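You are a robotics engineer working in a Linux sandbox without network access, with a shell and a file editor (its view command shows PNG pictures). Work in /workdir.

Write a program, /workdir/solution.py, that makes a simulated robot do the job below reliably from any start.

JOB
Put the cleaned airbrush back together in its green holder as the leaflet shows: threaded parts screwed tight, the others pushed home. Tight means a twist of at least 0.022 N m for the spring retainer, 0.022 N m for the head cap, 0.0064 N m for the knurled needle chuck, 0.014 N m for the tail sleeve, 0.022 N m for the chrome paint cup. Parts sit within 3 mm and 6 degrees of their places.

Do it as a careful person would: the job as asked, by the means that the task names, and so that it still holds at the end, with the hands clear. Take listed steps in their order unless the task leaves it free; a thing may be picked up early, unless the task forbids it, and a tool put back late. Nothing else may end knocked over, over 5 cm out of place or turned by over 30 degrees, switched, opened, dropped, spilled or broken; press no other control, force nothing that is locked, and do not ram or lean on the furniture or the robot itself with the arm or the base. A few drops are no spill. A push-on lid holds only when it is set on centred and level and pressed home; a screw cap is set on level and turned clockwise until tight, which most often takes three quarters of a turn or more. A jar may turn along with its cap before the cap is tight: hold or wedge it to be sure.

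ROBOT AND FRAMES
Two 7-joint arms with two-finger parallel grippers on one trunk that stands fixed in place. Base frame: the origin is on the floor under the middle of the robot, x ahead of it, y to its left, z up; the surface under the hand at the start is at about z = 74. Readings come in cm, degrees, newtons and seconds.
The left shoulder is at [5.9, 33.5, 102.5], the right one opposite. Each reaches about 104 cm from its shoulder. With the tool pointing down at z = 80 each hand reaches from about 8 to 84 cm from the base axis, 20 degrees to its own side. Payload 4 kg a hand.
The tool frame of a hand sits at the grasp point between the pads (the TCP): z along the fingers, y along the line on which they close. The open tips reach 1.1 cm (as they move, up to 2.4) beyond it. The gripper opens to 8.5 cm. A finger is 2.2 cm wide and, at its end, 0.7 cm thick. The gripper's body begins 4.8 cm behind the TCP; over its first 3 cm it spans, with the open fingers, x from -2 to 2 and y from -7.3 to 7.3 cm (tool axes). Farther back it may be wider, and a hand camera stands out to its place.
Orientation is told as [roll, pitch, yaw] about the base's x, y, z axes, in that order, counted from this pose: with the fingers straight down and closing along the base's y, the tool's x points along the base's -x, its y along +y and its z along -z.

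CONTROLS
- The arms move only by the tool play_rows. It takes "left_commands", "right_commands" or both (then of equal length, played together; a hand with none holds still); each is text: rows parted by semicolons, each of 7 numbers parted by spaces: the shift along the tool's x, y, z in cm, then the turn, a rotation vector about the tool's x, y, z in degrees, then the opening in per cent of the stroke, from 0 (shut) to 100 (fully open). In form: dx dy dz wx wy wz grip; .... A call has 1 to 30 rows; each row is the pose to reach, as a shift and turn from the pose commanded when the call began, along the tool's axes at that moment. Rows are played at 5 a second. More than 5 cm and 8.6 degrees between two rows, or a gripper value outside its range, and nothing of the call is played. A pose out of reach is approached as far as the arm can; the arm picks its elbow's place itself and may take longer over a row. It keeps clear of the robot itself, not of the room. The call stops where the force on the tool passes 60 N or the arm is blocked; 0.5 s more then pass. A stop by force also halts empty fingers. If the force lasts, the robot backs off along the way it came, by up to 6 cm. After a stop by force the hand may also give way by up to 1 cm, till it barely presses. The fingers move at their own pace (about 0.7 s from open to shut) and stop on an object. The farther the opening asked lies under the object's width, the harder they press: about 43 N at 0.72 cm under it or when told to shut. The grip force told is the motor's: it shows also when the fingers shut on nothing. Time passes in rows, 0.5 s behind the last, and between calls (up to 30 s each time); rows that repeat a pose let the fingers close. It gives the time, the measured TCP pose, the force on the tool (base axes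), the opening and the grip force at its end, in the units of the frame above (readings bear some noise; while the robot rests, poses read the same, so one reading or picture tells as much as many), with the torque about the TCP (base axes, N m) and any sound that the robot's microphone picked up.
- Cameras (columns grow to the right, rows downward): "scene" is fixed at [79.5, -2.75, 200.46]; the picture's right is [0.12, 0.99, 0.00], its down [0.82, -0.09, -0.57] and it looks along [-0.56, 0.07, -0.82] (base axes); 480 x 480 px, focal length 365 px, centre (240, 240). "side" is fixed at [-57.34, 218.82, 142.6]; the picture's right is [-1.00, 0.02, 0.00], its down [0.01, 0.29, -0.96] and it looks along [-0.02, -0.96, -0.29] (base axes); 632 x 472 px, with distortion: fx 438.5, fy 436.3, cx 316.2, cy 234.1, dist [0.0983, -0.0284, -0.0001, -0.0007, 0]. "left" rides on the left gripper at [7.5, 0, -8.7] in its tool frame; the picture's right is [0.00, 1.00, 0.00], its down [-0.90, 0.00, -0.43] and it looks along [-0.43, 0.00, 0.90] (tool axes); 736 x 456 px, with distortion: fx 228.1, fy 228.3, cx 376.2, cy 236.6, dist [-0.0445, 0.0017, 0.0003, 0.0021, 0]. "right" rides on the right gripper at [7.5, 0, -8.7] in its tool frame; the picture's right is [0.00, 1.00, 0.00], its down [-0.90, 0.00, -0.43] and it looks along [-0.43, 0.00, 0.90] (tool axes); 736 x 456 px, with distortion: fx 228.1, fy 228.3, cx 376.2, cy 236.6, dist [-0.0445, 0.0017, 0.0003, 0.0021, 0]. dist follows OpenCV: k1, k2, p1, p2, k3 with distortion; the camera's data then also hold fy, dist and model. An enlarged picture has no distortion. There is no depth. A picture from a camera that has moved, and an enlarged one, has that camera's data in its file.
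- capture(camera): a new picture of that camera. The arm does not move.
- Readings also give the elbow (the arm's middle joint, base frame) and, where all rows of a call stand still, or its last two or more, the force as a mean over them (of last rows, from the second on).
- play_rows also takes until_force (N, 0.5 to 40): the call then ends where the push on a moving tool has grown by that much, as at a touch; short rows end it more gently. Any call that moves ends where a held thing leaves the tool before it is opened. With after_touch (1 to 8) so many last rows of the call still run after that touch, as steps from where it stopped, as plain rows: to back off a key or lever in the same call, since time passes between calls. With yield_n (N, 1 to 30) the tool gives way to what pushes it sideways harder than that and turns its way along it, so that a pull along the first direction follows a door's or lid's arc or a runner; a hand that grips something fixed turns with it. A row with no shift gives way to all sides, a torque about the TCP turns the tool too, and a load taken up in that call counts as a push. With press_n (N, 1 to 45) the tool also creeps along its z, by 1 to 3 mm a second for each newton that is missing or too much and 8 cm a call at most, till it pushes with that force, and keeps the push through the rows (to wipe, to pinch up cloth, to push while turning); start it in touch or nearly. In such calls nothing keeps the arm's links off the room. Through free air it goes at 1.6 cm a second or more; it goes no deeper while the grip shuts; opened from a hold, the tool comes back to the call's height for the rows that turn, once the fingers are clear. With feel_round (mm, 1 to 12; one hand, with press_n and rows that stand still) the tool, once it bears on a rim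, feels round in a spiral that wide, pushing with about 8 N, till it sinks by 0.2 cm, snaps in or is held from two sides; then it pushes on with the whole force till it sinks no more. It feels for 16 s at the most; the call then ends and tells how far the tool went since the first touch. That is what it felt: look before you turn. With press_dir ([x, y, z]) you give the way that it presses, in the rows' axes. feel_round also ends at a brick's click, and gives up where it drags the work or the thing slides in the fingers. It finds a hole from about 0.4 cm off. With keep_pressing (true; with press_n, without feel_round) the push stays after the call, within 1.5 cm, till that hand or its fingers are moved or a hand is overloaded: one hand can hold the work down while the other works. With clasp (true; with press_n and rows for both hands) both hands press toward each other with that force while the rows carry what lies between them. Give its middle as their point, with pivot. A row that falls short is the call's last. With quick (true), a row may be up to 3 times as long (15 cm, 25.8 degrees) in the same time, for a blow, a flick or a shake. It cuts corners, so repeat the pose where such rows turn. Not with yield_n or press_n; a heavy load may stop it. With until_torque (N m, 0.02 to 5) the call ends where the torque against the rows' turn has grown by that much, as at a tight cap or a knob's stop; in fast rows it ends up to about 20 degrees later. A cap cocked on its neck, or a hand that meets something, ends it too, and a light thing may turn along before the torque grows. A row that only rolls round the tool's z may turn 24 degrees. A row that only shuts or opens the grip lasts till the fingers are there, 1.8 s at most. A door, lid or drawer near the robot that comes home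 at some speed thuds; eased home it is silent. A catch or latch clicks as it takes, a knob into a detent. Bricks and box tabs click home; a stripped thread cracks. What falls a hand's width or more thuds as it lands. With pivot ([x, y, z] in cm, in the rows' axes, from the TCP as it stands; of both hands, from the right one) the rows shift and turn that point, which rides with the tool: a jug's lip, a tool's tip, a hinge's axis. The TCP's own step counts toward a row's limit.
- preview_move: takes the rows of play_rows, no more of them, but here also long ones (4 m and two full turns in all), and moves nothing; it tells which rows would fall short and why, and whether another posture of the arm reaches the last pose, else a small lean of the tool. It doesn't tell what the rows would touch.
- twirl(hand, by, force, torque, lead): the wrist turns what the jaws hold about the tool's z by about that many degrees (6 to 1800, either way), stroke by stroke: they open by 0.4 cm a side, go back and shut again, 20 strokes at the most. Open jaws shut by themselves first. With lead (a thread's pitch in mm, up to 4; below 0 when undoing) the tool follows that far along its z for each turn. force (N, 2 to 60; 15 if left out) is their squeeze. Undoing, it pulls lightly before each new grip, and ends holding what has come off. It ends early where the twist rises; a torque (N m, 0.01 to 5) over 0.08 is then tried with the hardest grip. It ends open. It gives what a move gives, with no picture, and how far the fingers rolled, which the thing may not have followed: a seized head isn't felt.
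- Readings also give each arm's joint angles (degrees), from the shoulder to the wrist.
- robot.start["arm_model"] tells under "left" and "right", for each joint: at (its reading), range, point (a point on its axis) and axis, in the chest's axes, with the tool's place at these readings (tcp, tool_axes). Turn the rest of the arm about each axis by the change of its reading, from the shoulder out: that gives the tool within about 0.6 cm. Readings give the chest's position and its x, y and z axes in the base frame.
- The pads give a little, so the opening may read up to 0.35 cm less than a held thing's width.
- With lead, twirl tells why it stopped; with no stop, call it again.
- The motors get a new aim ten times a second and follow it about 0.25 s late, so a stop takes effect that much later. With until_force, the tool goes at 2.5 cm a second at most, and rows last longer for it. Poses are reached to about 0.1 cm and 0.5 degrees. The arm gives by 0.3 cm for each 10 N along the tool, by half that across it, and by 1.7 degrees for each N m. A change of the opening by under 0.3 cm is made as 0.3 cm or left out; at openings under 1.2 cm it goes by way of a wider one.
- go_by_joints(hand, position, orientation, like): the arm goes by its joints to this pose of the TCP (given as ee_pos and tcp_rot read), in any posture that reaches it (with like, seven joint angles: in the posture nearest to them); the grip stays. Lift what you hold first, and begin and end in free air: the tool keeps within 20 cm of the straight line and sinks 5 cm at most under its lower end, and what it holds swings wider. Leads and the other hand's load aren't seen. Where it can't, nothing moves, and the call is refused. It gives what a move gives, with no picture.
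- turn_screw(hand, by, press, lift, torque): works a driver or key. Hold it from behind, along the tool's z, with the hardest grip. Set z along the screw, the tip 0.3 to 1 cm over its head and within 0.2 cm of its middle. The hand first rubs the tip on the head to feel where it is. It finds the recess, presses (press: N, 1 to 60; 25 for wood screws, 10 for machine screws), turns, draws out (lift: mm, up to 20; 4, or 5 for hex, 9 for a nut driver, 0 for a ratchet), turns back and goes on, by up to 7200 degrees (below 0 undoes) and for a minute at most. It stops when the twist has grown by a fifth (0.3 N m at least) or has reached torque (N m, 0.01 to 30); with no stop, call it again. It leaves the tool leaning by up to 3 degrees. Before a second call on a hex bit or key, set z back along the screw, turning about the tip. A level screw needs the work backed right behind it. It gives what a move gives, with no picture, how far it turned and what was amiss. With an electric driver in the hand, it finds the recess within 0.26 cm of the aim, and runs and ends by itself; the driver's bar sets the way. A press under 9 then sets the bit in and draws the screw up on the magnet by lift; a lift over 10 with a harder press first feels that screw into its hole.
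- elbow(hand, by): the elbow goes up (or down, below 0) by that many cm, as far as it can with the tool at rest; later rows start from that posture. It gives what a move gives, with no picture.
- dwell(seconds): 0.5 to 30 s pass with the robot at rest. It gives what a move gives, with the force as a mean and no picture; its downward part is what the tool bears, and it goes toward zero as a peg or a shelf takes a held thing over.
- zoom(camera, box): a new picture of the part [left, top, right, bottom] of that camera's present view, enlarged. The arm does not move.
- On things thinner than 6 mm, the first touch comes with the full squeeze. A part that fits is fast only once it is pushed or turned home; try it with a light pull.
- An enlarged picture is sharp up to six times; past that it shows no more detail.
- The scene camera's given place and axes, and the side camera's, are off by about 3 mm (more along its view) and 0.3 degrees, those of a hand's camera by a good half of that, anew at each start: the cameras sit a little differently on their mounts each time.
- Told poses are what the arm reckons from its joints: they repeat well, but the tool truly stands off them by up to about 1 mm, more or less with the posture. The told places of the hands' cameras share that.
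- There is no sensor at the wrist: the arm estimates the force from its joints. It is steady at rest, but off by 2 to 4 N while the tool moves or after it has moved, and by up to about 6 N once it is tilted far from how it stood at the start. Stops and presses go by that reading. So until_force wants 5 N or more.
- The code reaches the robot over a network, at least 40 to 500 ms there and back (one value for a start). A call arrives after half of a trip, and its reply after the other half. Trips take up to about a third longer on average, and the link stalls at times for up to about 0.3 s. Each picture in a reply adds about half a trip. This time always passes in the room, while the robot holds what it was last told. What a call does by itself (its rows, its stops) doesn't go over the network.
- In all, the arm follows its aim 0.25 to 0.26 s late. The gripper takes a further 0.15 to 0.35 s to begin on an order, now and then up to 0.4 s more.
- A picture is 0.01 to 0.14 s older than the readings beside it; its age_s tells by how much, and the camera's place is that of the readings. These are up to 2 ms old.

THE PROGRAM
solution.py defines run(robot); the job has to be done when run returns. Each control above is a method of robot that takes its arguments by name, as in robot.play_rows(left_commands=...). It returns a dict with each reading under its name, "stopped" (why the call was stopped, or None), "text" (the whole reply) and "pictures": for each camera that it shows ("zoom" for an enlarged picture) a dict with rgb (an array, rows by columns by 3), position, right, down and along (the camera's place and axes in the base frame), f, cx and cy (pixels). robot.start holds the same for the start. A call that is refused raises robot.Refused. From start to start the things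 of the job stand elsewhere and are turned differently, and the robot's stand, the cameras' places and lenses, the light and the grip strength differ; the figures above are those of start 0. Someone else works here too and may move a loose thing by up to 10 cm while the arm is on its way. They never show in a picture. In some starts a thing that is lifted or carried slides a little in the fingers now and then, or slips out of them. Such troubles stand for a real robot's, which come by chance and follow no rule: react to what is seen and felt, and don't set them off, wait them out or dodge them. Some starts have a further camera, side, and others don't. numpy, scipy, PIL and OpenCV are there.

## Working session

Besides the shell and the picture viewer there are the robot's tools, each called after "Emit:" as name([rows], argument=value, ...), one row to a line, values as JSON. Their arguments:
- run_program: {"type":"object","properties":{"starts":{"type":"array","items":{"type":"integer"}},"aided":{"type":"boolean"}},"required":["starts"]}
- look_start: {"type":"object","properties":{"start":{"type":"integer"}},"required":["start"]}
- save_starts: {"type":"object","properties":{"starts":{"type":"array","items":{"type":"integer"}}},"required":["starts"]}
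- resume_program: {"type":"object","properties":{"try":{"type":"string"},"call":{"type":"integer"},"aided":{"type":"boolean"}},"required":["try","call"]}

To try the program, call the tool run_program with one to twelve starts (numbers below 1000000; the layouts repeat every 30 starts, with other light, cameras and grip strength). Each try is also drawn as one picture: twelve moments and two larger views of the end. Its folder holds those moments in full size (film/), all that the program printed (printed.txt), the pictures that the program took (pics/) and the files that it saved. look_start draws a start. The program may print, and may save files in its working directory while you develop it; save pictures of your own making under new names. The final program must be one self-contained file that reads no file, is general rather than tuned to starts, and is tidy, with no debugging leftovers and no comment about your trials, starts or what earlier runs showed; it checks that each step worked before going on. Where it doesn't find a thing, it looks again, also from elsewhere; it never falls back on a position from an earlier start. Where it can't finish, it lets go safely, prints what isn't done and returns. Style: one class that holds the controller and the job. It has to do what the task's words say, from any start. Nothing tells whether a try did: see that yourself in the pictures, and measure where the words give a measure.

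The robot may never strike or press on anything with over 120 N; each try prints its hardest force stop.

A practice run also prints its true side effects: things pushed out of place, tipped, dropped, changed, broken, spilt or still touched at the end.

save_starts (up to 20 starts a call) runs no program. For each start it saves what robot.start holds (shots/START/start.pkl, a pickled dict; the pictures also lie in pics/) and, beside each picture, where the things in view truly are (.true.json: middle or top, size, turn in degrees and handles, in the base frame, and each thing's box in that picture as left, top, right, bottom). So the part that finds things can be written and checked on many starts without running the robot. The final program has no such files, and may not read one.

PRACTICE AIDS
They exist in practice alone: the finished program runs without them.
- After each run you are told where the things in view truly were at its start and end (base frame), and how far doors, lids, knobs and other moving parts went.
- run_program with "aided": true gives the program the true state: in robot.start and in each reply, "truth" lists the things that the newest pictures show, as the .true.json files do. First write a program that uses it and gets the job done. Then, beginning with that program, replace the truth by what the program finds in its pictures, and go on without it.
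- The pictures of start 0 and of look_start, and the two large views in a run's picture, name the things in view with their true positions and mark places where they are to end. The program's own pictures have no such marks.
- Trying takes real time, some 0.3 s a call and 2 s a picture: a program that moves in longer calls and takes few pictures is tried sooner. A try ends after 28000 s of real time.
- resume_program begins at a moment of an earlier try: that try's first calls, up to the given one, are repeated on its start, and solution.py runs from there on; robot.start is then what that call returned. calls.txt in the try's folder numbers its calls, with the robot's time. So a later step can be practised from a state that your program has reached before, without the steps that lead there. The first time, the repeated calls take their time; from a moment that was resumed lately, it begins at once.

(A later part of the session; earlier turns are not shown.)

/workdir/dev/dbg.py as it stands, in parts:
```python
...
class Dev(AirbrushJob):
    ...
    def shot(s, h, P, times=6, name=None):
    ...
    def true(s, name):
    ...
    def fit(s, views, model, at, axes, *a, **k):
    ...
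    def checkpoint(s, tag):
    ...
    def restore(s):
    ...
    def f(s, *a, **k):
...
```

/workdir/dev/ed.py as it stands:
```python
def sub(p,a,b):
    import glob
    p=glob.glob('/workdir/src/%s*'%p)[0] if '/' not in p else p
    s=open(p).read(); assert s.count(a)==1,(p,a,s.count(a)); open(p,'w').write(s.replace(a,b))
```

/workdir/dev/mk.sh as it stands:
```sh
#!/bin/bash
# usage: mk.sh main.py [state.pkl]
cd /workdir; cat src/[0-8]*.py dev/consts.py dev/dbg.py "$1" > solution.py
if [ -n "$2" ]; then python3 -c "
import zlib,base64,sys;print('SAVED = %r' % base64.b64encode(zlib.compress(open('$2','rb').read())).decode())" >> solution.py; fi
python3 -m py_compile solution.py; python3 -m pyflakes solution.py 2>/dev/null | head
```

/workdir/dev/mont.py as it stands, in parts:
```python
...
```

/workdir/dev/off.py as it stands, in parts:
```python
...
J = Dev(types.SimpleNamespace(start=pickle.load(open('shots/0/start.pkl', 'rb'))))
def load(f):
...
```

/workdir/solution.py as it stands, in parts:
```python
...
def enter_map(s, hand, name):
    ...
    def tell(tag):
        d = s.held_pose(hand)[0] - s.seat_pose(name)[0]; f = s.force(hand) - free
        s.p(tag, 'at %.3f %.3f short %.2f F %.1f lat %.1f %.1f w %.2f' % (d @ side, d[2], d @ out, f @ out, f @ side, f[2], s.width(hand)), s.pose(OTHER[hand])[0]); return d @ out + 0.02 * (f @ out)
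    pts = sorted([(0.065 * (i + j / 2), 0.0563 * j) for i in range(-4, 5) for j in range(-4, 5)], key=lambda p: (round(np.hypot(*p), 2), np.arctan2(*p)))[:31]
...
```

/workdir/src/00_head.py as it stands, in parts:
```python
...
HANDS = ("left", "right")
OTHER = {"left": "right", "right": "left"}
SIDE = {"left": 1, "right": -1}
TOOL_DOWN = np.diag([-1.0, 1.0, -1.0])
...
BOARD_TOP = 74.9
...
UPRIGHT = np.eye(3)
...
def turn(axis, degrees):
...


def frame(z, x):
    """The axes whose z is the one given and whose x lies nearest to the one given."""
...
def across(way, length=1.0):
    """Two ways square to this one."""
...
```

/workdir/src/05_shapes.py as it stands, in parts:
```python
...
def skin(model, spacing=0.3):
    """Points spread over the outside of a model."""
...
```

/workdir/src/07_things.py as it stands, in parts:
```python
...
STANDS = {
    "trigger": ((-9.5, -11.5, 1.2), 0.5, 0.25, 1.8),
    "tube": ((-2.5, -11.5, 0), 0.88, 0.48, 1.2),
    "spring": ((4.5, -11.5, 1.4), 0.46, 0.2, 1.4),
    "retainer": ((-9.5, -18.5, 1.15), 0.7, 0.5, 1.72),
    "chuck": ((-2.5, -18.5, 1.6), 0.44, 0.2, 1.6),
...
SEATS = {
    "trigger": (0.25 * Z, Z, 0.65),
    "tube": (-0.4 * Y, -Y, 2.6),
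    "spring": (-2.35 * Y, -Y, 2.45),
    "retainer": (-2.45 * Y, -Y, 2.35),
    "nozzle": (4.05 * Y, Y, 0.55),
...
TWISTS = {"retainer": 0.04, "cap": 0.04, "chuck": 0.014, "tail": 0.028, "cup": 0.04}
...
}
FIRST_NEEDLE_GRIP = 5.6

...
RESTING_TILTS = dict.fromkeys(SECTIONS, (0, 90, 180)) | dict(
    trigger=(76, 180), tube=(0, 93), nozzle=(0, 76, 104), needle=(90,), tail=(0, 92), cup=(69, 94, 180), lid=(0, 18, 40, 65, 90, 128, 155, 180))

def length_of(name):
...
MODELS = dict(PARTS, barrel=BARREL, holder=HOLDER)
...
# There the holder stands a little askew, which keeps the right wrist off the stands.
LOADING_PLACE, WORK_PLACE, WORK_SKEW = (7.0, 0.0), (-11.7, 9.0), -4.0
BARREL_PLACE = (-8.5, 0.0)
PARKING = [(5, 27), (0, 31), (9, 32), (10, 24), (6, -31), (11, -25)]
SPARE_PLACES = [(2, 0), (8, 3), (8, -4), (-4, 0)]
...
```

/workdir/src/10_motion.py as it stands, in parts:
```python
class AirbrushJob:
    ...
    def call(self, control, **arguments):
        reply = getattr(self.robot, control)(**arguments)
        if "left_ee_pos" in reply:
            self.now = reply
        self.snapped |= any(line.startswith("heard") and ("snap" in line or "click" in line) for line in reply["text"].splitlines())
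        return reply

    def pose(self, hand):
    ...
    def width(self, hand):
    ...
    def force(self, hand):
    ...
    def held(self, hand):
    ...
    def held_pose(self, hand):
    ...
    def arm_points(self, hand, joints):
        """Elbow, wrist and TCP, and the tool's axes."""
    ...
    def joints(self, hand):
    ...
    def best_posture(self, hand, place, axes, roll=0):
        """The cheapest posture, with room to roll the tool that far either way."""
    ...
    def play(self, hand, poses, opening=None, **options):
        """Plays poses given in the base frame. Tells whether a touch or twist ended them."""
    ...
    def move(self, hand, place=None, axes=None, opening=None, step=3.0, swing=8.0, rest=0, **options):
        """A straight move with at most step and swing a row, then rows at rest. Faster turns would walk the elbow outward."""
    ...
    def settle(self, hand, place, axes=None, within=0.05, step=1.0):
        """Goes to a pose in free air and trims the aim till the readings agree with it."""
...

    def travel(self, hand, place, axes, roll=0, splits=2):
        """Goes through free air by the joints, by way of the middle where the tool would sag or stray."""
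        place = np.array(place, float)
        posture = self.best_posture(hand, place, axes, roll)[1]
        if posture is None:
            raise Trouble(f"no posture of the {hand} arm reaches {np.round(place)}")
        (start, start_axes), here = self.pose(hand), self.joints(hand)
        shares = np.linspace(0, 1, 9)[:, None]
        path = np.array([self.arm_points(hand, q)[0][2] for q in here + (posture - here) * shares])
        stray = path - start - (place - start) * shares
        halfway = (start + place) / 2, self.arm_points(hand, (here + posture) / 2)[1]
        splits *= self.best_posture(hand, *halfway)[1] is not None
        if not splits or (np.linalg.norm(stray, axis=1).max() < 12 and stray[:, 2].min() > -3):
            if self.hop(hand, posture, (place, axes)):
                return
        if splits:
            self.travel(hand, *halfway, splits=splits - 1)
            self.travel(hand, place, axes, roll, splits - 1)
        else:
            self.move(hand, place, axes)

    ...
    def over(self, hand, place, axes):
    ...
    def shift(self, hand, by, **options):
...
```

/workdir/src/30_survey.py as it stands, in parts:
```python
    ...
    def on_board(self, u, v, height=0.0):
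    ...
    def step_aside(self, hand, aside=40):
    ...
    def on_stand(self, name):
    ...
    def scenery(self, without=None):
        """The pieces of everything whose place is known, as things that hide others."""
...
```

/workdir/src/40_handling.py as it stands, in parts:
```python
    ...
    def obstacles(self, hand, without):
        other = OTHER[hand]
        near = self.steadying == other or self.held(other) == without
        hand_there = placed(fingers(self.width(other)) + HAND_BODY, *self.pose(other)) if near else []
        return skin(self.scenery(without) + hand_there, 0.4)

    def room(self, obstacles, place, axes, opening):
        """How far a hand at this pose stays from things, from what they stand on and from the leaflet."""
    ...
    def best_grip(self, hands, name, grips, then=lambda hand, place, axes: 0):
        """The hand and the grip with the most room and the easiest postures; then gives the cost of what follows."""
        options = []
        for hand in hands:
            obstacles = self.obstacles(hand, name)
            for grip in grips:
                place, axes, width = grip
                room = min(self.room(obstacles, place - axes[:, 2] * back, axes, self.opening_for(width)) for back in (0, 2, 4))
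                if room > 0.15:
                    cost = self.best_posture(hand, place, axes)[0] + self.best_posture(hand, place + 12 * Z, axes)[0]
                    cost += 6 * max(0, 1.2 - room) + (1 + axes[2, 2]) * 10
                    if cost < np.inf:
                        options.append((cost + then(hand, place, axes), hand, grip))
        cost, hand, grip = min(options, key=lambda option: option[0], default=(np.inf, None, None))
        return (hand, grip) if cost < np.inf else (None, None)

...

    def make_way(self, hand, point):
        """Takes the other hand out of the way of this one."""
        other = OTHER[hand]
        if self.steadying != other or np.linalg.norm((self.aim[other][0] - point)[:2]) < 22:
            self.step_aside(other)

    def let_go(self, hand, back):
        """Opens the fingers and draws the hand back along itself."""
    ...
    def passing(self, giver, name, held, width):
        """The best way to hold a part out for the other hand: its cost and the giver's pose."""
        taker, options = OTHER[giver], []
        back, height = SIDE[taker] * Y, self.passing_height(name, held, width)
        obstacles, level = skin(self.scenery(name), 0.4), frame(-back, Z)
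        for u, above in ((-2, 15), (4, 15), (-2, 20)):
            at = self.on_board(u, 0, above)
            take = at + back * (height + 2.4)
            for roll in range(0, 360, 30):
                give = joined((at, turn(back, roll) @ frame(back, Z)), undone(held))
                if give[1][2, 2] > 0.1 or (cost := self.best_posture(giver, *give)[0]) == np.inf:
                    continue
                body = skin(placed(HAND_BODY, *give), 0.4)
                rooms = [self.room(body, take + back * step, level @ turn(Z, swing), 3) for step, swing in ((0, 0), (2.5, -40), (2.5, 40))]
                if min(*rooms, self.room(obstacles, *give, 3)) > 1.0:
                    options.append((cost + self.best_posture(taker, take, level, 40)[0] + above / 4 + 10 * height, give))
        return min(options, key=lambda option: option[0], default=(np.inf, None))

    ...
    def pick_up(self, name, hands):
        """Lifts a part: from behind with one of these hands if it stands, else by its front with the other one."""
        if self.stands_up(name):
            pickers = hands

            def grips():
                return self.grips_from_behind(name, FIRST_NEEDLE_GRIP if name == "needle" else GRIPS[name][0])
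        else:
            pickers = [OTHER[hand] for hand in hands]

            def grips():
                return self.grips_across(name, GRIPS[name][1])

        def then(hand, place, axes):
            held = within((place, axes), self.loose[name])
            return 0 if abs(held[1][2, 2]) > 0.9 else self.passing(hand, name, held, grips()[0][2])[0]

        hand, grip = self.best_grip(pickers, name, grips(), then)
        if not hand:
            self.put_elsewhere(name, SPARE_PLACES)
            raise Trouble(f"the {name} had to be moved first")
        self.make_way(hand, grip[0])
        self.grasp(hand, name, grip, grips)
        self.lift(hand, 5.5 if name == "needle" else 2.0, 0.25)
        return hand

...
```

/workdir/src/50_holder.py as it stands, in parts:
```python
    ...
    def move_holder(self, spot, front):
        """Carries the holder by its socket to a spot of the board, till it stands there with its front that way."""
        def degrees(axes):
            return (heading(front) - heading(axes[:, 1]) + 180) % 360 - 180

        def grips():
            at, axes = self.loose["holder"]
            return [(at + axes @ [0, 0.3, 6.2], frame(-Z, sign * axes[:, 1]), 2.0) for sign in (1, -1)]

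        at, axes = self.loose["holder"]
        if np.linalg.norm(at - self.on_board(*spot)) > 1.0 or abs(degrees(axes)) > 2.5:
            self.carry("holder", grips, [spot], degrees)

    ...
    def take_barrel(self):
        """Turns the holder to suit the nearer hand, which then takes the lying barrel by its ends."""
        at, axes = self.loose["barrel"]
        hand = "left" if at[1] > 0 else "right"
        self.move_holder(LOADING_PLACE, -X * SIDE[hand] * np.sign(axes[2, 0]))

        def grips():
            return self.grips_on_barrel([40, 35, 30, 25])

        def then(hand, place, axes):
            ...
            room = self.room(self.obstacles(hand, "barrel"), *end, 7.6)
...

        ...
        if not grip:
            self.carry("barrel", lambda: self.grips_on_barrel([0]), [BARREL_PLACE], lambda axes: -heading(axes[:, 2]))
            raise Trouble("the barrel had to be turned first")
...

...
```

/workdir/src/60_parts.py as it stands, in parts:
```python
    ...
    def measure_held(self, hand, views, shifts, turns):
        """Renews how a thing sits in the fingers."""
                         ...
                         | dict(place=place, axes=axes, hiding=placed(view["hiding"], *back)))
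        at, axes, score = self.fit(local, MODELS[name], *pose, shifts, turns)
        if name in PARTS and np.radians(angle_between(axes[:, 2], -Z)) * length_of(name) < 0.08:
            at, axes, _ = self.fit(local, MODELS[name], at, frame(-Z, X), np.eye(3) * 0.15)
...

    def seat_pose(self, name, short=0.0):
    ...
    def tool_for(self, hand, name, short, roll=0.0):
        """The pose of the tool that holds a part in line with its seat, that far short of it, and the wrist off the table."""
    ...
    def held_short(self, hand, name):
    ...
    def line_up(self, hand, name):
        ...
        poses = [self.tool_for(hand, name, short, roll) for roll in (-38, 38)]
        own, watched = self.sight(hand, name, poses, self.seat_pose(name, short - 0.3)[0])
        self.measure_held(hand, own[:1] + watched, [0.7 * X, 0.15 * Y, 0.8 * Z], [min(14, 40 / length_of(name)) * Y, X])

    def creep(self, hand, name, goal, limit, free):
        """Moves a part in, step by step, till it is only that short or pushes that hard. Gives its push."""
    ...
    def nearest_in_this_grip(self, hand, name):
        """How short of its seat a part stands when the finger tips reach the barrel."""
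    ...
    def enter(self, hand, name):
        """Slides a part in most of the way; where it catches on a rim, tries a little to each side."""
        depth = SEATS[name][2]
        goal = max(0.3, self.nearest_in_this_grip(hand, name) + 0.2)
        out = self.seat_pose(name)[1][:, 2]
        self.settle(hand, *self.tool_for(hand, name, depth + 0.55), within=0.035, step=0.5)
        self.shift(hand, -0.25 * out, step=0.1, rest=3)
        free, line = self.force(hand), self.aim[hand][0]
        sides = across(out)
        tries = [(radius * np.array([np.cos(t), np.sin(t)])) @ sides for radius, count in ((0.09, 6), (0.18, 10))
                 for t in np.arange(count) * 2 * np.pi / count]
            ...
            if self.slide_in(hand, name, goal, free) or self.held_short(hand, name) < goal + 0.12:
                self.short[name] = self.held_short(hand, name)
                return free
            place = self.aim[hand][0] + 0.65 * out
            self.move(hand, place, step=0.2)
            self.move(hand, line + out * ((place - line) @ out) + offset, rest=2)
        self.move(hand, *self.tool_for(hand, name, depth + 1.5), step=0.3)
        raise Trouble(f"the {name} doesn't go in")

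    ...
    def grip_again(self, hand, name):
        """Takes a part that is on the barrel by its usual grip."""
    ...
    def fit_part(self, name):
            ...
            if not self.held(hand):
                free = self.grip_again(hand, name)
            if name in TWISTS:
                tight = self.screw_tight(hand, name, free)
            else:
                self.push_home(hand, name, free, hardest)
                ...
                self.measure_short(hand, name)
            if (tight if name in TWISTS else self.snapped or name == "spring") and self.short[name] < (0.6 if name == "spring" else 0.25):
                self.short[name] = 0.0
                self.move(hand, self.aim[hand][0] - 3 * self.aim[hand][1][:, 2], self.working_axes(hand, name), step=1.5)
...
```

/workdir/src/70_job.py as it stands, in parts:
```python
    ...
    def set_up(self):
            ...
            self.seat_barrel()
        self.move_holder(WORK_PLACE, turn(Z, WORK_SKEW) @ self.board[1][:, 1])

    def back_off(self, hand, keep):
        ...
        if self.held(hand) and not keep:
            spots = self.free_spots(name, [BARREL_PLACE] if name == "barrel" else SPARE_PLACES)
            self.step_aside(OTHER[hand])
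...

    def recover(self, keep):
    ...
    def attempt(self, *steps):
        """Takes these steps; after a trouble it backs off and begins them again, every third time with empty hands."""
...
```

View /workdir/v/a.png

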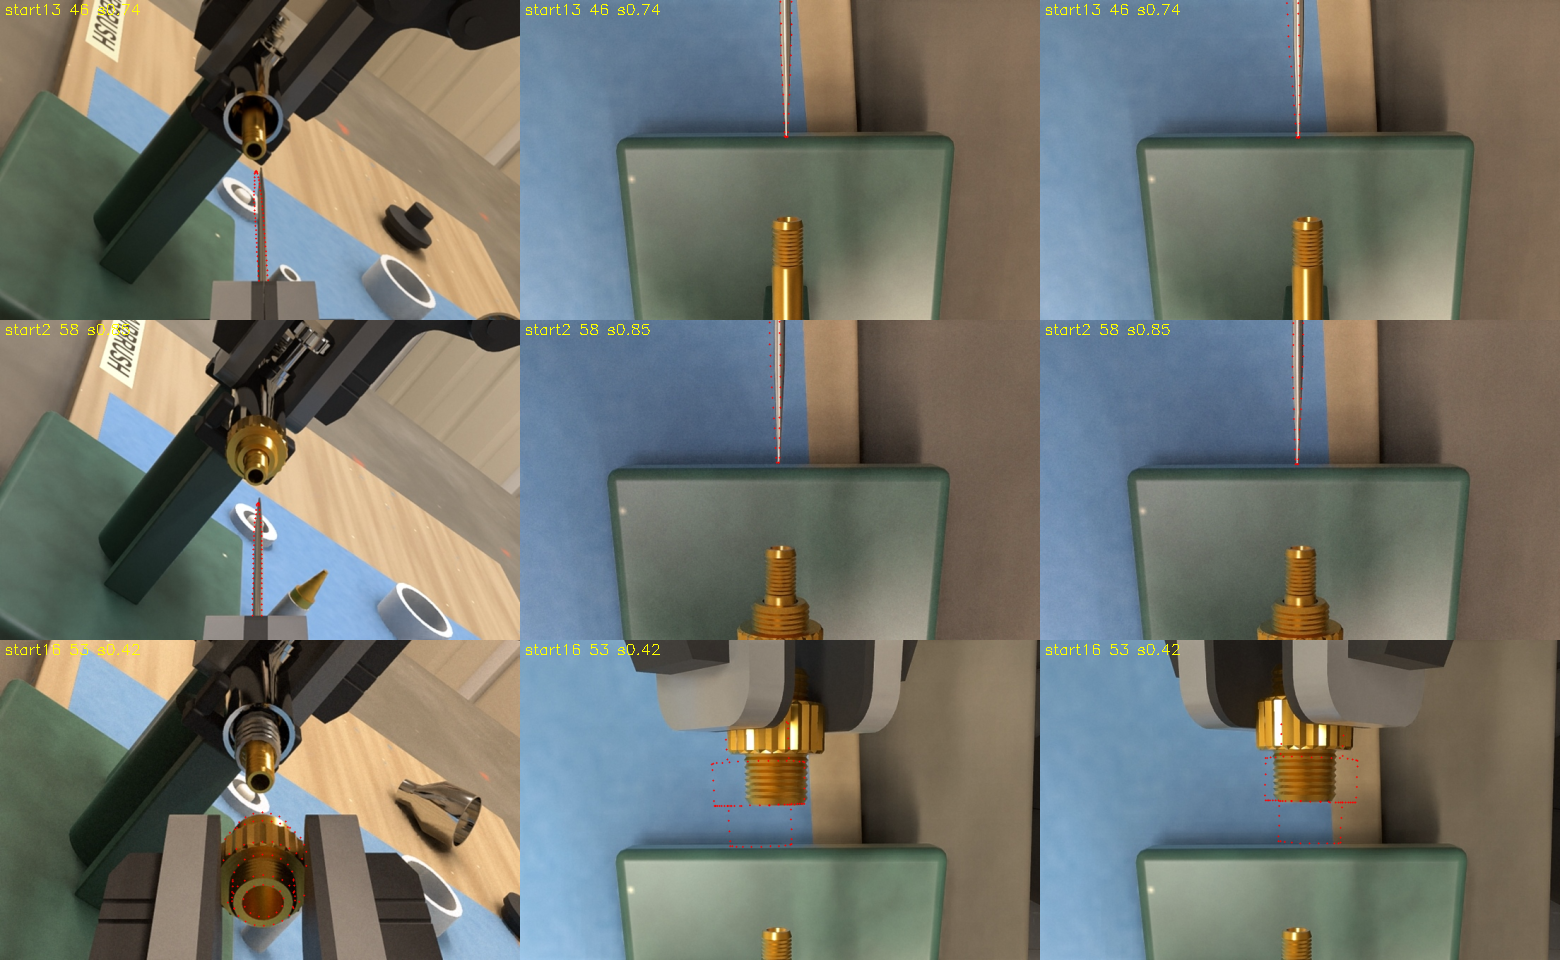

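```bash
cd /workdir; for n in 5 12; do echo "=== $n"; grep -v "fit[0-9]" runs/055_start$n/log.txt | grep -v "== state" | grep -B7 -A16 -m1 "TROUBLE" | sed 's/^ *//' | cut -c1-210; done; echo === 1; sed -n '281,335p' runs/055_start1/log.txt | grep -v "fit[0-9]" | grep -v "== state" | grep -E "TROUBLE|->|  [lr] " | sed 's/^ *//' | cut -c1-200
```

```text
=== 5
#105 locate barrel
#105 -> [43.24 -6.56 75.49] t90.0 h90.2 true [42.7, -6.8, 75.5] y0 t89
#109 locate barrel
#109 -> [43.13 -6.57 75.56] t90.0 h90.2 true [42.7, -6.8, 75.5] y0 t89
#111 squeeze right barrel 7.6
#112 -> r [44.22, -6.62, 76.74] F [-0.8 -0.9 -0.1] w 7.6 47 [-0.2, 29.9, -0.1] [ 39.  61.  25.  73. 148. -82.  -6.]
#115 >> heard: thud | stopped (right hand): the held thing left the tool; the commanded pose is now the measured one
#115 TROUBLE the barrel has left the fingers ['reach', 'travel', 'hop', 'check_hold']
#115  l [51.93, 17.52, 105.87] F [-0.1 -0.5  0.8] w 2.38 0 [-0.1, 0.0, 0.2] [ 52.  32.  61.  75. 152. -89.   5.]
#115  r [47.12, -4.82, 89.88] F [ 1.2  1.6 -0.4] w 1.6 2 [0.0, 1.8, 36.3] [ 53.  37.  31.  87. 160. -63.  19.]
#115 recover
#118 set_up
#118 find barrel
#122 recognise right
#124 -> barrel s0.56 [51.63 -0.37 75.55] t90.0 h112.2 true [52.2, -0.4, 75.5] y-158 t89
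#124 seat_barrel
#124 move_holder
#125 grasp left holder
#133 locate holder
#133 -> [58.86 -6.29 78.12] t0.0 h180.2 true [58.9, -6.3, 78.5] y0 t0
#137 locate holder
#137 -> [59.   -6.29 78.12] t0.0 h180.2 true [58.9, -6.3, 78.5] y0 t0
#138 squeeze left holder 2.0
#139 -> l [58.69, -6.29, 80.77] F [-1.  -0.5  2.3] w 1.83 49 [0.0, -0.1, 0.3] [ 51.  64.  40.  53. 143. -74. -19.]
=== 12
#71 -> [ 39.37 -17.9   75.96] t69.4 h143.9 true [39.3, -17.9, 76.0] y-36 t69
#75 locate cup
#75 -> [ 39.42 -17.93  75.96] t69.4 h143.9 true [39.3, -17.9, 76.0] y-36 t69
#76 squeeze left cup 2.62
#77 -> l [38.84, -17.54, 78.1] F [-1.5 -0.4  0.4] w 2.59 39 [-0.1, -0.1, -36.3] [ 74.  58.  36.  71. 146. -61.   1.]
#77 put_down left 0.0
#78 >> stopped in row 23 (left hand): the held thing left the tool; the commanded pose is now the measured one
#78 TROUBLE the cup has left the fingers ['shift', 'move', 'play', 'check_hold']
#78  l [38.9, -17.52, 84.91] F [-0.8  0.4 -0.5] w 0.0 30 [-0.1, -0.2, -36.3] [ 74.  53.  38.  68. 148. -69.  -1.]
#78  r [52.05, -46.43, 105.88] F [-0.5  1.5  1.5] w 2.24 0 [0.1, -0.1, -0.2] [ 18.  31.  60.  76. 153. -88.  39.]
#78 recover
#82 set_up
#82 find cup
#86 recognise right
#88 -> cup s0.24 [ 38.1  -16.91  75.12] t74.9 h123.4 true [38.4, -17.0, 76.6] y-35 t0
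#88 recognise right
#90 -> cup s0.32 [42.25 -7.99 76.32] t90.4 h359.8 true [38.4, -17.0, 76.6] y-35 t0
#90 recognise right
#92 -> cup s0.27 [ 42.14 -17.9   76.6 ] t171.7 h155.6 true [38.4, -17.0, 76.6] y-35 t0
#92 recognise right
#94 -> cup s0.36 [ 42.31 -25.22  76.6 ] t171.5 h228.2 true [38.4, -17.0, 76.6] y-35 t0
#94 recognise left
#96 -> cup s0.35 [42.44 -6.35 76.32] t103.3 h8.6 true [38.4, -17.0, 76.6] y-35 t0
#96 recognise left
=== 1
#386 TROUBLE the tube has left the fingers ['reach', 'move', 'play', 'check_hold']
#386  l [28.7, 12.91, 83.85] F [-0.6 -0.2 -0.1] w 1.27 49 [0.0, 0.0, 84.8] [ 86.  30.  61. 131. 139. -41. -80.]
#386  r [27.47, -1.09, 84.11] F [1.7 0.3 2.6] w 0.0 40 [-23.2, 89.8, -118.3] [ -7.  87.  -9. 141.  84. -83.  48.]
#401 -> tube s0.79 [28.98  2.48 75.25] t92.4 h265.7 true [28.7, 2.5, 75.2] y175 t93
#410 -> [28.71  2.46 75.15] t91.3 h265.8 true [28.7, 2.5, 75.2] y175 t93
#415 -> [28.74  2.5  75.15] t91.3 h265.8 true [28.7, 2.5, 75.2] y175 t93
#424 -> l [28.72, 2.8, 77.36] F [-0.9  0.1 -1.1] w 0.43 45 [0.0, 0.0, -93.7] [ 77.  39.  34. 120. 139. -33.  80.]
#436 -> [44.18  0.96 90.09] t90.0 h270.5 true [44.1, 1.2, 90.0] y-180 t90
#440 -> [44.19  0.96 90.05] t90.0 h270.5 true [44.1, 1.2, 90.0] y-180 t90
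#447 -> r [44.23, -2.44, 90.0] F [ 0.3 -1.4  1.5] w 0.48 46 [94.0, 90.0, 4.5] [-13.  65. -16. 114.  97. -76.  -3.]
#459 -> [28.65 12.41 78.48] t0.0 h85.1 true [28.6, 12.4, 78.5] y-96 t0
#463 -> [28.65 12.43 78.48] t0.0 h85.1 true [28.6, 12.4, 78.5] y-96 t0
#465 -> l [28.7, 12.97, 83.81] F [-1.6 -0.3  1.5] w 1.27 49 [0.0, 0.0, 85.2] [ 86.  30.  61. 131. 139. -41. -80.]
#467 TROUBLE stopped in row 2 (right hand): the force on the tool passed its limit at 98 N (the readings are from after the stop); the commanded pose is now the measured one ['approach_seat', 'reach',
#467  l [27.85, 13.4, 84.34] F [-6.3 -0.1  0.3] w 1.27 48 [2.5, -0.5, 84.3] [ 86.  30.  62. 130. 141. -45. -81.]
#467  r [29.32, -1.36, 85.95] F [2.1 0.9 2.3] w 0.48 46 [1.9, 80.9, -88.3] [ -5.  69.  -8. 142.  82. -75.  32.]
```

```bash
cd /workdir; grep -E "^ *#46[5-7] " runs/055_start1/log.txt | cut -c1-330; grep -E "^ *(44[89]|45[0-2]|46[4-8])[ .:]" runs/055_start1/calls.txt | cut -c1-330; sed -n '/#139/,$p' runs/055_start5/log.txt | grep -v "fit[0-9]" | grep -E "TROUBLE|->" | head -12 | sed 's/^ *//' | cut -c1-170
```

```text
      #465 -> l [28.7, 12.97, 83.81] F [-1.6 -0.3  1.5] w 1.27 49 [0.0, 0.0, 85.2] [ 86.  30.  61. 131. 139. -41. -80.]
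  #465 == state line_up real 2447 cpu 102 sim 946 [8.3, 11.61, 138.59] [42.21, -44.61, 120.62]
  #465 line_up right tube
    #466 >> the right wrist leant on something, up to 35 N
    #467 >> the right wrist leant on something, up to 40 N | stopped in row 2 (right hand): the force on the tool passed its limit at 98 N (the readings are from after the stop); the commanded pose is now the measured one
    #467 TROUBLE stopped in row 2 (right hand): the force on the tool passed its limit at 98 N (the readings are from after the stop); the commanded pose is now the measured one ['approach_seat', 'reach', 'move', 'play']
    #467  l [27.85, 13.4, 84.34] F [-6.3 -0.1  0.3] w 1.27 48 [2.5, -0.5, 84.3] [ 86.  30.  62. 130. 141. -45. -81.]
    #467  r [29.32, -1.36, 85.95] F [2.1 0.9 2.3] w 0.48 46 [1.9, 80.9, -88.3] [ -5.  69.  -8. 142.  82. -75.  32.]
#467 recover
448 908.5 s play_rows
449 910.4 s play_rows
450 911.9 s play_rows
451 915.6 s go_by_joints
452 923.9 s go_by_joints
464 943.7 s play_rows
465 945.5 s play_rows
466 948.7 s go_by_joints
467 949.7 s play_rows
468 952.4 s play_rows
#139 -> l [58.69, -6.29, 80.77] F [-1.  -0.5  2.3] w 1.83 49 [0.0, -0.1, 0.3] [ 51.  64.  40.  53. 143. -74. -19.]
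#148 TROUBLE no hand can move the barrel ['seat_barrel', 'take_barrel', 'carry', 'give_up_place']
#156 -> barrel s0.43 [52.21 -1.86 75.55] t90.0 h292.2 true [52.2, -0.4, 75.5] y-158 t89
#158 -> barrel s0.00 [57.09 -9.   75.55] t90.0 h354.7 true [52.2, -0.4, 75.5] y-158 t89
#160 -> barrel s0.27 [ 56.07 -10.03  77.01] t90.0 h179.5 true [52.2, -0.4, 75.5] y-158 t89
#162 -> barrel s0.14 [ 43.3  -17.39  75.55] t90.0 h285.8 true [52.2, -0.4, 75.5] y-158 t89
#164 -> barrel s0.27 [55.65 21.41 75.55] t90.0 h270.5 true [52.2, -0.4, 75.5] y-158 t89
#166 -> barrel s0.14 [ 43.37 -24.18  75.55] t90.0 h284.0 true [52.2, -0.4, 75.5] y-158 t89
#175 -> [59.15 -6.45 78.07] t0.0 h359.8 true [59.1, -6.5, 78.5] y180 t0
#179 -> [59.2  -6.45 78.07] t0.0 h359.8 true [59.1, -6.5, 78.5] y180 t0
#186 -> l [59.46, -6.44, 80.76] F [-0.1  0.1  1.7] w 1.83 48 [-0.2, -0.1, -0.1] [ 50.  65.  40.  50. 143. -75. -19.]
#194 TROUBLE no hand can move the barrel ['seat_barrel', 'take_barrel', 'carry', 'give_up_place']
```

```bash
cd /workdir; cat > /tmp/p1.py <<'E'
import sys; sys.path.insert(0, 'dev')
from ed import sub
sub('60_', '''        at, axes, score = self.fit(local, MODELS[name], *pose, shifts, turns)
''', '''        fits = [self.fit(local, MODELS[name], *pose, share * np.array(shifts), share * np.array(turns)) for share in (0.25, 1)]
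        at, axes, score = max(fits, key=lambda found: found[2])
''')
sub('60_', '''self.seat_pose(name, short - 0.3)[0])
        self.measure_held(hand, own[:1] + watched, [0.7 * X, 0.15 * Y, 0.8 * Z], [min(14, 40 / length_of(name)) * Y, X])''',
'''self.seat_pose(name, short + (2.0 if name == "needle" else -0.3))[0])
        self.measure_held(hand, own[:1] + watched, [0.7 * X, 0.15 * Y, 0.8 * Z], [min(14, 60 / length_of(name)) * Y])''')
sub('60_', '''        """Slides a part in most of the way; where it catches on a rim, tries a little to each side."""
        depth = SEATS[name][2]
        goal = max(0.3, self.nearest_in_this_grip(hand, name) + 0.2)
        out = self.seat_pose(name)[1][:, 2]
        self.settle(hand, *self.tool_for(hand, name, depth + 0.55), within=0.035, step=0.5)
        self.shift(hand, -0.25 * out, step=0.1, rest=3)
        free, line = self.force(hand), self.aim[hand][0]
        sides = across(out)
''', '''        """Brings a part to the mouth of its seat and works it in. Gives the force that the hand reads in free air."""
        self.settle(hand, *self.tool_for(hand, name, SEATS[name][2] + 0.55), within=0.035, step=0.5)
        self.shift(hand, -0.25 * self.seat_pose(name)[1][:, 2], step=0.1, rest=3)
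        free = self.force(hand)
        self.work_in(hand, name, free)
        return free

    def work_in(self, hand, name, free):
        """Slides a part in most of the way; where it catches on a rim, tries a little to each side."""
        goal = max(0.3, self.nearest_in_this_grip(hand, name) + 0.2)
        out, line = self.seat_pose(name)[1][:, 2], self.aim[hand][0]
        sides = across(out)
''')
sub('60_', '''                self.short[name] = self.held_short(hand, name)
                return free
''', '''                self.short[name] = self.held_short(hand, name)
                return
''')
sub('60_', '''        self.move(hand, *self.tool_for(hand, name, depth + 1.5), step=0.3)
''', '''        self.move(hand, *self.tool_for(hand, name, SEATS[name][2] + 1.5), step=0.3)
        self.short.pop(name, None)
''')
sub('60_', '''                free = self.grip_again(hand, name)
''', '''                free = self.grip_again(hand, name)
                if self.short[name] > 1.0:
                    self.work_in(hand, name, free)
''')
sub('60_', '''            if (tight if name in TWISTS else self.snapped or name == "spring") and self.short[name] < (0.6 if name == "spring" else 0.25):
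''', '''            fast = tight if name in TWISTS else self.snapped or name == "spring"
            if fast and self.short[name] < (0.75 if name in ("spring", "needle") else 0.45):
''')
sub('07_', 'FIRST_NEEDLE_GRIP = 5.6', 'FIRST_NEEDLE_GRIP = 6.8')
sub('07_', 'cup=(69, 94, 180)', 'cup=(0, 69, 94, 180)')
sub('07_', '''LOADING_PLACE, WORK_PLACE, WORK_SKEW = (7.0, 0.0), (-11.7, 9.0), -4.0
BARREL_PLACE = (-8.5, 0.0)
''', '''LOADING_PLACES, WORK_PLACE, WORK_SKEW = [(7.0, 0.0), (-8.5, 0.0)], (-11.7, 9.0), -4.0
''')
sub('50_', '''        self.move_holder(LOADING_PLACE, -X * SIDE[hand] * np.sign(axes[2, 0]))
''', '''        loading, other = LOADING_PLACES[::-1 if np.linalg.norm(at - self.on_board(*LOADING_PLACES[0])) < 9.5 else 1]
        self.move_holder(loading, -X * SIDE[hand] * np.sign(axes[2, 0]))
''')
sub('50_', '[BARREL_PLACE], lambda', '[other], lambda')
sub('50_', '''> 1.0 or abs(degrees(axes)) > 2.5:''', '''> 1.8 or abs(degrees(axes)) > 3:''')
sub('70_', '''[BARREL_PLACE] if name''', '''LOADING_PLACES if name''')
sub('70_', '''        self.move_holder(WORK_PLACE, turn(Z, WORK_SKEW) @ self.board[1][:, 1])''', '''        if "tail" not in self.done and "cup" not in self.short:
            self.move_holder(WORK_PLACE, turn(Z, WORK_SKEW) @ self.board[1][:, 1])''')
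sub('40_', '''self.best_posture(hand, place + 12 * Z, axes)[0]''', '''self.best_posture(hand, self.over(hand, place, axes), axes)[0]''')
sub('40_', '''    def make_way(self, hand, point):
        """Takes the other hand out of the way of this one."""
        other = OTHER[hand]
        if self.steadying != other or np.linalg.norm((self.aim[other][0] - point)[:2]) < 22:
            self.step_aside(other)

''', '')
sub('40_', '''        self.make_way(hand, grip[0])
''', '''        other = OTHER[hand]
        if self.steadying != other or not self.on_stand(name) or np.linalg.norm((self.aim[other][0] - grip[0])[:2]) < 22:
            self.step_aside(other)
''')
sub('40_', '''            take = at + back * (height + 2.4)
''', '''            take = at + back * (height + 2.4)
            if min(self.room(obstacles, take + back * step, level, 3) for step in (0, 8)) < 2.2:
                continue
''')
sub('40_', '((-2, 15), (4, 15), (-2, 20))', '((-2, 15), (5, 15), (-2, 20))')
sub('10_', '''    def travel(self, hand, place, axes, roll=0, splits=2):
        """Goes through free air by the joints, by way of the middle where the tool would sag or stray."""
''', '''    def wrist_room(self, arms):
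        """How far the line from the wrist to the hand stays from tall things, with the arm's points at these places."""
        tall = skin(self.scenery(), 1.0) if self.board else np.zeros((1, 3))
        line = np.linspace(arms[:, 1], (arms[:, 1] + arms[:, 2]) / 2, 4).reshape(-1, 3)
        return spatial.distance.cdist(line, tall[tall[:, 2] > BOARD_TOP + 5]).min(initial=np.inf)

    def travel(self, hand, place, axes, roll=0, splits=2):
        """Goes through free air by the joints, by way of the middle where the tool would sag or stray or the wrist touch."""
''')
sub('10_', '''        shares = np.linspace(0, 1, 9)[:, None]
        path = np.array([self.arm_points(hand, q)[0][2] for q in here + (posture - here) * shares])
        stray = path - start - (place - start) * shares
        halfway = (start + place) / 2, self.arm_points(hand, (here + posture) / 2)[1]
        splits *= self.best_posture(hand, *halfway)[1] is not None
        if not splits or (np.linalg.norm(stray, axis=1).max() < 12 and stray[:, 2].min() > -3):
''', '''        shares = np.linspace(0, 1, 17)[:, None]
        arms = np.array([self.arm_points(hand, q)[0] for q in here + (posture - here) * shares])
        stray = arms[:, 2] - start - (place - start) * shares
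        cramped = self.wrist_room(arms) < min(8.5, self.wrist_room(arms[[0, -1]]) - 0.5)
        halfway = (start + place) / 2 + 5 * cramped * Z, self.arm_points(hand, (here + posture) / 2)[1]
        splits *= self.best_posture(hand, *halfway)[1] is not None
        if not splits or (np.linalg.norm(stray, axis=1).max() < 12 and stray[:, 2].min() > -3 and not cramped):
''')
E
python3 /tmp/p1.py; cat > /tmp/t1.py <<'E'
exec(open('/workdir/dev/off.py').read())
S = pickle.load(open('runs/055_start1/state_465.pkl', 'rb')); J.__dict__.update(S)
print(J.aim['right'][0], J.board[0], J.loose['needle'][0], J.arm['right']['lengths'])
h = 'right'
def sim(start, axes0, goal, axes, roll, depth=0, splits=2):
    q = np.array(J.best_posture(h, start, axes0)[1]); J.now[h + '_joint angles'] = q
    J.now[h + '_ee_pos'] = start; J.now[h + '_tcp_rot'] = Rotation.from_matrix(axes0 @ TOOL_DOWN).as_euler('xyz', degrees=True)
    def hop(hand, posture, pose=None):
        here = J.joints(h); arms = np.array([J.arm_points(h, q)[0] for q in np.linspace(here, posture, 17)])
        print('  hop to', pose[0], 'room %.1f' % J.wrist_room(arms), 'ends %.1f' % J.wrist_room(arms[[0, -1]]))
        J.now[h + '_joint angles'] = posture; J.now[h + '_ee_pos'] = pose[0]; J.now[h + '_tcp_rot'] = Rotation.from_matrix(pose[1] @ TOOL_DOWN).as_euler('xyz', degrees=True); return True
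    J.hop = hop; J.travel(h, goal, axes, roll, splits)
p, ax = J.tool_for(h, 'tube', 4.6); goal = J.over(h, p - 3 * ax[:, 2] + 2 * Z, ax)
for name, st in [('aside', J.aim[h][0])] + [(n, np.r_[J.on_board(*STANDS[n][0])[:2], 94]) for n in ('tube', 'spring', 'retainer')]:
    for sp in (0, 2): print(name, sp); sim(st, TOOL_DOWN @ turn(Z, -30 * (name != 'aside')), goal, ax, 45, splits=sp)
E
python3 /tmp/t1.py
```

```text
[44.28 -6.48 90.03] [40.09  3.47 74.9 ] [ 37.22 -21.89  74.9 ] [42.08 31.44 30.95]
aside 0
  hop to [29.51 -1.12 87.  ] room 2.3 ends 9.4
aside 2
  hop to [40.59 -5.14 91.77] room 24.4 ends 24.8
  hop to [36.9  -3.8  93.52] room 20.2 ends 20.2
  hop to [33.2  -2.46 95.26] room 10.0 ends 10.0
  hop to [29.51 -1.12 87.  ] room 3.5 ends 9.4
tube 0
  hop to [29.51 -1.12 87.  ] room 5.1 ends 9.4
tube 2
  hop to [35.45 -6.27 94.75] room 25.9 ends 26.0
  hop to [33.47 -4.55 95.5 ] room 21.2 ends 21.2
  hop to [31.49 -2.84 96.25] room 10.2 ends 10.2
  hop to [29.51 -1.12 87.  ] room 4.3 ends 9.4
spring 0
  hop to [29.51 -1.12 87.  ] room 2.7 ends 9.4
spring 2
  hop to [40.7  -6.35 94.75] room 26.0 ends 26.4
  hop to [36.97 -4.61 95.5 ] room 21.4 ends 21.4
  hop to [33.24 -2.86 96.25] room 10.8 ends 10.8
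  hop to [29.51 -1.12 87.  ] room 3.8 ends 9.4
retainer 0
  hop to [29.51 -1.12 87.  ] room 8.1 ends 9.4
retainer 2
  hop to [ 30.12 -11.45  94.75] room 24.2 ends 24.2
  hop to [29.92 -8.   95.5 ] room 20.9 ends 20.9
  hop to [29.72 -4.56 96.25] room 11.6 ends 11.6
  hop to [29.51 -1.12 87.  ] room 5.2 ends 9.4
```

```bash
cd /workdir; grep -h "leant on" runs/05[3-5]*/log.txt | sed 's/^ *//' | cut -c1-80 | head; cat > /tmp/t2.py <<'E'
exec(open('/workdir/dev/off.py').read())
S = pickle.load(open('runs/055_start1/state_465.pkl', 'rb')); J.__dict__.update(S)
for bx, by in ((40, -11.5), (40, 0), (40, 8.5), (43, 8.5), (57, -11), (57, 8)):
    J.board = np.array([bx, by, 74.9]), UPRIGHT
    for h in HANDS:
        out = []
        for z in (87, 90, 93):
            for d in (10, 16):
                ax = turn(Z, -4) @ frame(-SIDE[h] * Y, Z); p = J.on_board(-11.7, 9) + turn(Z, -4) @ Y * SIDE[h] * d; p[2] = z
                out.append(next((a for a in range(12) if J.best_posture(h, p + (a - 0.5) * X, ax, 45)[1]), -1))
        print(bx, by, h, out)
E
python3 /tmp/t2.py
```

```text
#306 >> the right forearm leant on something, up to 61 N | stopped in row 6 (rig
#307 >> the right forearm leant on something, up to 51 N | stopped in row 10 (ri
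#311 >> the right forearm leant on something, up to 63 N | stopped in row 4 (rig
#312 >> the right forearm leant on something, up to 36 N
#316 >> the right forearm leant on something, up to 64 N | stopped in row 4 (rig
#317 >> the right forearm leant on something, up to 35 N
#466 >> the right wrist leant on something, up to 35 N
#467 >> the right wrist leant on something, up to 40 N | stopped in row 2 (right
#468 >> the right wrist leant on something, up to 13 N
40 -11.5 left [0, 0, 0, 0, 0, 0]
40 -11.5 right [0, 0, 1, 0, 3, 0]
40 0 left [0, 0, 0, 0, 0, 0]
40 0 right [1, 1, 3, 3, 5, 5]
40 8.5 left [0, 0, 0, 0, 0, 0]
40 8.5 right [0, 1, 1, 3, 3, 5]
43 8.5 left [0, 0, 0, 0, 0, 0]
43 8.5 right [0, 0, 0, 0, 0, 2]
57 -11 left [0, 0, 0, 0, 0, 0]
57 -11 right [0, 0, 0, 0, 0, 0]
57 8 left [0, 0, 0, 0, 0, 0]
57 8 right [0, 0, 0, 0, 0, 0]
```

```bash
cd /workdir; cat > /tmp/p2.py <<'E'
import sys; sys.path.insert(0, 'dev')
from ed import sub
sub('00_', 'CLEAR_HEIGHT = 87.0', 'CLEAR_HEIGHT = 93.0')
sub('10_', '(12 if self.held(hand) == "needle" else 7)', '(7 if self.held(hand) == "needle" else 1)')
sub('10_', 'for ahead in (0, 1, 2, 3, 4)]', 'for ahead in range(8)]')
E
python3 /tmp/p2.py; python3 /tmp/t1.py | grep -A1 " 0$" | grep hop; cat dev/t_feas.py
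```

```text
  hop to [32.51 -1.12 93.  ] room 6.5 ends 8.9
  hop to [32.51 -1.12 93.  ] room 8.3 ends 8.9
  hop to [32.51 -1.12 93.  ] room 6.2 ends 8.9
  hop to [32.51 -1.12 93.  ] room 8.9 ends 8.9
exec(open('/workdir/dev/off.py').read())
import collections
rng = np.random.default_rng(int(sys.argv[2]) if len(sys.argv) > 2 else 0)
def state(run, n):
    J.__dict__.update(pickle.load(open(f'runs/{run}/state_{n}.pkl','rb')))
    J.pose = lambda h: J.aim[h]
state('054_start3', 339); J.steadying = None; J.loose.pop('cup'); J.loose.pop('lid')
B0 = J.board; L0 = dict(J.loose)
for name in sys.argv[1].split(','):
  for tilt in RESTING_TILTS[name]:
    res = collections.Counter(); t0 = time.time(); H = []
    for k in range(8):
        d = np.array([rng.uniform(-2, 15), rng.uniform(-19, 0), 0]); J.board = B0[0] + d, B0[1]; J.loose = {n: (p + d, a) for n, (p, a) in L0.items() if n != name}
        spot = [(5, 27), (2, 0), (-4, 0), (9, 32), (8, -4), (0, 31), (6, -31), (2, 10)][k]
        axes = turn(Z, rng.uniform(0, 360)) @ turn(Y, tilt); J.loose[name] = J.moved_to(name, (0, axes), spot)
        out = SEATS[name][1]; hands = HANDS if out[2] else ["left" if out[1] > 0 else "right"]
        class Got(Exception): pass
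        def got(hand, name_, grip, grips): raise Got(hand, grip)
        J.grasp = got; J.make_way = J.step_aside = lambda *a: None; J.p = lambda *a: None; J.checkpoint = lambda *a: None; J.say = lambda *a: None
        moved = []; pe = AirbrushJob.put_elsewhere
        J.put_elsewhere = lambda n, s: (moved.append(1), pe(J, n, s))
        try: AirbrushJob.pick_up(J, name, hands)
        except Got as g:
            res['moved' if moved else 'ok'] += 1; hand, grip = g.args
            if not moved and not J.stands_up(name):
                held = within(grip[:2], J.loose[name]); H.append('%.2f%s' % (J.passing_height(name, held, grip[2]), '+-'[int(held[1][0, 2] < 0)]))
        except Trouble as t: res[str(t)] += 1
    print(name, tilt, dict(res), H, '%.1fs' % ((time.time() - t0) / 8), flush=True)
```

```bash
cd /workdir; python3 - <<'E'
import re
p='src/10_motion.py'; s=open(p).read()
a=s.index('    def wrist_room'); b=s.index('    def travel')
s=s[:a]+s[b:]
s=s.replace(' or stray or the wrist touch."""',' or stray."""')
a=s.index('        shares = np.linspace(0, 1, 17)'); b=s.index('            if self.hop(hand, posture, (place, axes)):')
s=s[:a]+'''        shares = np.linspace(0, 1, 9)[:, None]
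        path = np.array([self.arm_points(hand, q)[0][2] for q in here + (posture - here) * shares])
        stray = path - start - (place - start) * shares
        halfway = (start + place) / 2, self.arm_points(hand, (here + posture) / 2)[1]
        splits *= self.best_posture(hand, *halfway)[1] is not None
        if not splits or (np.linalg.norm(stray, axis=1).max() < 12 and stray[:, 2].min() > -3):
'''+s[b:]
open(p,'w').write(s)
E
(timeout 200 python3 dev/t_feas.py cup > /tmp/f1.txt 2>&1 &) ; timeout 200 python3 dev/t_feas.py nozzle,tube; cat /tmp/f1.txt
```

```text
nozzle 0 {'ok': 6, 'moved': 2} [] 0.4s
nozzle 76 {'moved': 3, 'ok': 4, 'no hand can move the nozzle': 1} ['0.72-', '0.72-', '0.72-', '0.72-'] 0.3s
nozzle 104 {'ok': 6, 'moved': 1, 'no hand can move the nozzle': 1} ['0.77-', '0.58-', '0.58+', '0.58+', '0.47+', '0.58+'] 0.5s
tube 0 {'moved': 4, 'ok': 4} [] 0.5s
tube 93 {'ok': 6, 'moved': 1, 'no hand can move the tube': 1} ['3.20-', '3.20+', '3.20+', '3.20-', '3.20-', '3.20-'] 0.5s
cup 0 {'ok': 8} [] 0.5s
cup 69 {'ok': 7, 'moved': 1} ['1.90-', '1.90-', '1.90-', '1.90-', '1.90-', '1.90-', '1.90-'] 0.5s
```

```bash
cd /workdir; cat > dev/e3.py <<'E'
FRONT = ['nozzle', 'cap', 'cup', 'lid']; NEEDLE = ['nozzle', 'tube', 'needle', 'chuck']; TAIL = ['retainer', 'tail']
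ATTEMPTS = 2; LIMIT = 3100
PLANS = {43.33: (['nozzle', 'cup', 'lid'], 'step'), 46.8: (['nozzle', 'cup', 'lid'], 'feel'), 45.37: (['nozzle', 'cup', 'lid'], 'spin'), 52.03: (['nozzle', 'cup', 'lid'], 'yield'),
 45.32: (['nozzle', 'cap'], 'step'), 37.63: (['nozzle', 'cap'], 'feel'), 52.21: (NEEDLE, 'spin'),
 48.04: (NEEDLE, 'feel'), 47.8: (NEEDLE, 'step'), 53.15: (TAIL, ''), 44.22: (TAIL, ''), 44.6: (NEEDLE, 'step')}
def work_exp(s, hand, name, free):
    if name != 'nozzle' or getattr(s, 'mapped', 0): return work0(s, hand, name, free)
    s.mapped = 1; out = s.seat_pose(name)[1][:, 2]; side = np.cross(out, Z); count = [0]
    def tell(tag):
        d = s.held_pose(hand)[0] - s.seat_pose(name)[0]; f = s.force(hand) - free
        s.p('EXP', MODE, tag, 'at %.3f %.3f short %.2f F %.1f lat %.1f %.1f w %.2f' % (d @ side, d[2], d @ out, f @ out, f @ side, f[2], s.width(hand)), s.pose(OTHER[hand])[0], s.snapped, s.true('nozzle'))
        P = s.seat_pose(name, 0.6)[0]; s.shot(OTHER[hand], P, 6, 'w%d' % count[0]); s.shot(hand, P, 6, 'o%d' % count[0]); count[0] += 1
    tell('before'); a, ax = s.aim[hand]; now = s.held_short(hand, name)
    if MODE == 'feel':
        s.move(hand, rest=3, press_n=12, feel_round=2); tell('felt')
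    elif MODE == 'spin':
        rolls = [8, 16, 24, 30, 24, 16, 8, 0, -8, -16, -24, -30, -24, -16, -8, 0] * 2
        s.play(hand, [(a - out * (now - 0.25) * (k + 1) / 32, ax @ turn(Z, r)) for k, r in enumerate(rolls)]); s.move(hand, rest=3); tell('spun')
    elif MODE == 'yield':
        s.move(hand, rest=14, press_n=7, yield_n=2); s.move(hand, rest=3); tell('yielded')
    for limit in (3, 6, 10, 14, 18, 22):
        if s.snapped: break
        if (s.force(hand) - free) @ out < limit: s.creep(hand, name, -0.1 - 0.02 * limit, limit, free); tell(limit)
    s.short[name] = s.held_short(hand, name)
work0 = Dev.work_in; Dev.work_in = work_exp
def run(robot):
    global MODE, ATTEMPTS
    j = Dev(robot); j.restore()
    plan, MODE = PLANS[round(robot.start['left_ee_pos'][0], 2)]
    try:
        ATTEMPTS = 4; j.attempt(j.get_ready); j.attempt(j.set_up)
        for name in plan:
            ATTEMPTS = 1 if name == 'nozzle' else 3
            try: j.attempt(j.set_up, lambda: j.fit_part(name)); j.done.append(name)
            except Trouble:
                if name not in j.short: j.loose[name] = j.on_board(10, 70), UPRIGHT
        j.recover(False)
    except BaseException as e:
        j.p(repr(e) if isinstance(e, SystemError) else traceback.format_exc())
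    print('done', j.done); j.checkpoint('end')
E
dev/mk.sh dev/e3.py
```

```text
(no output)
```

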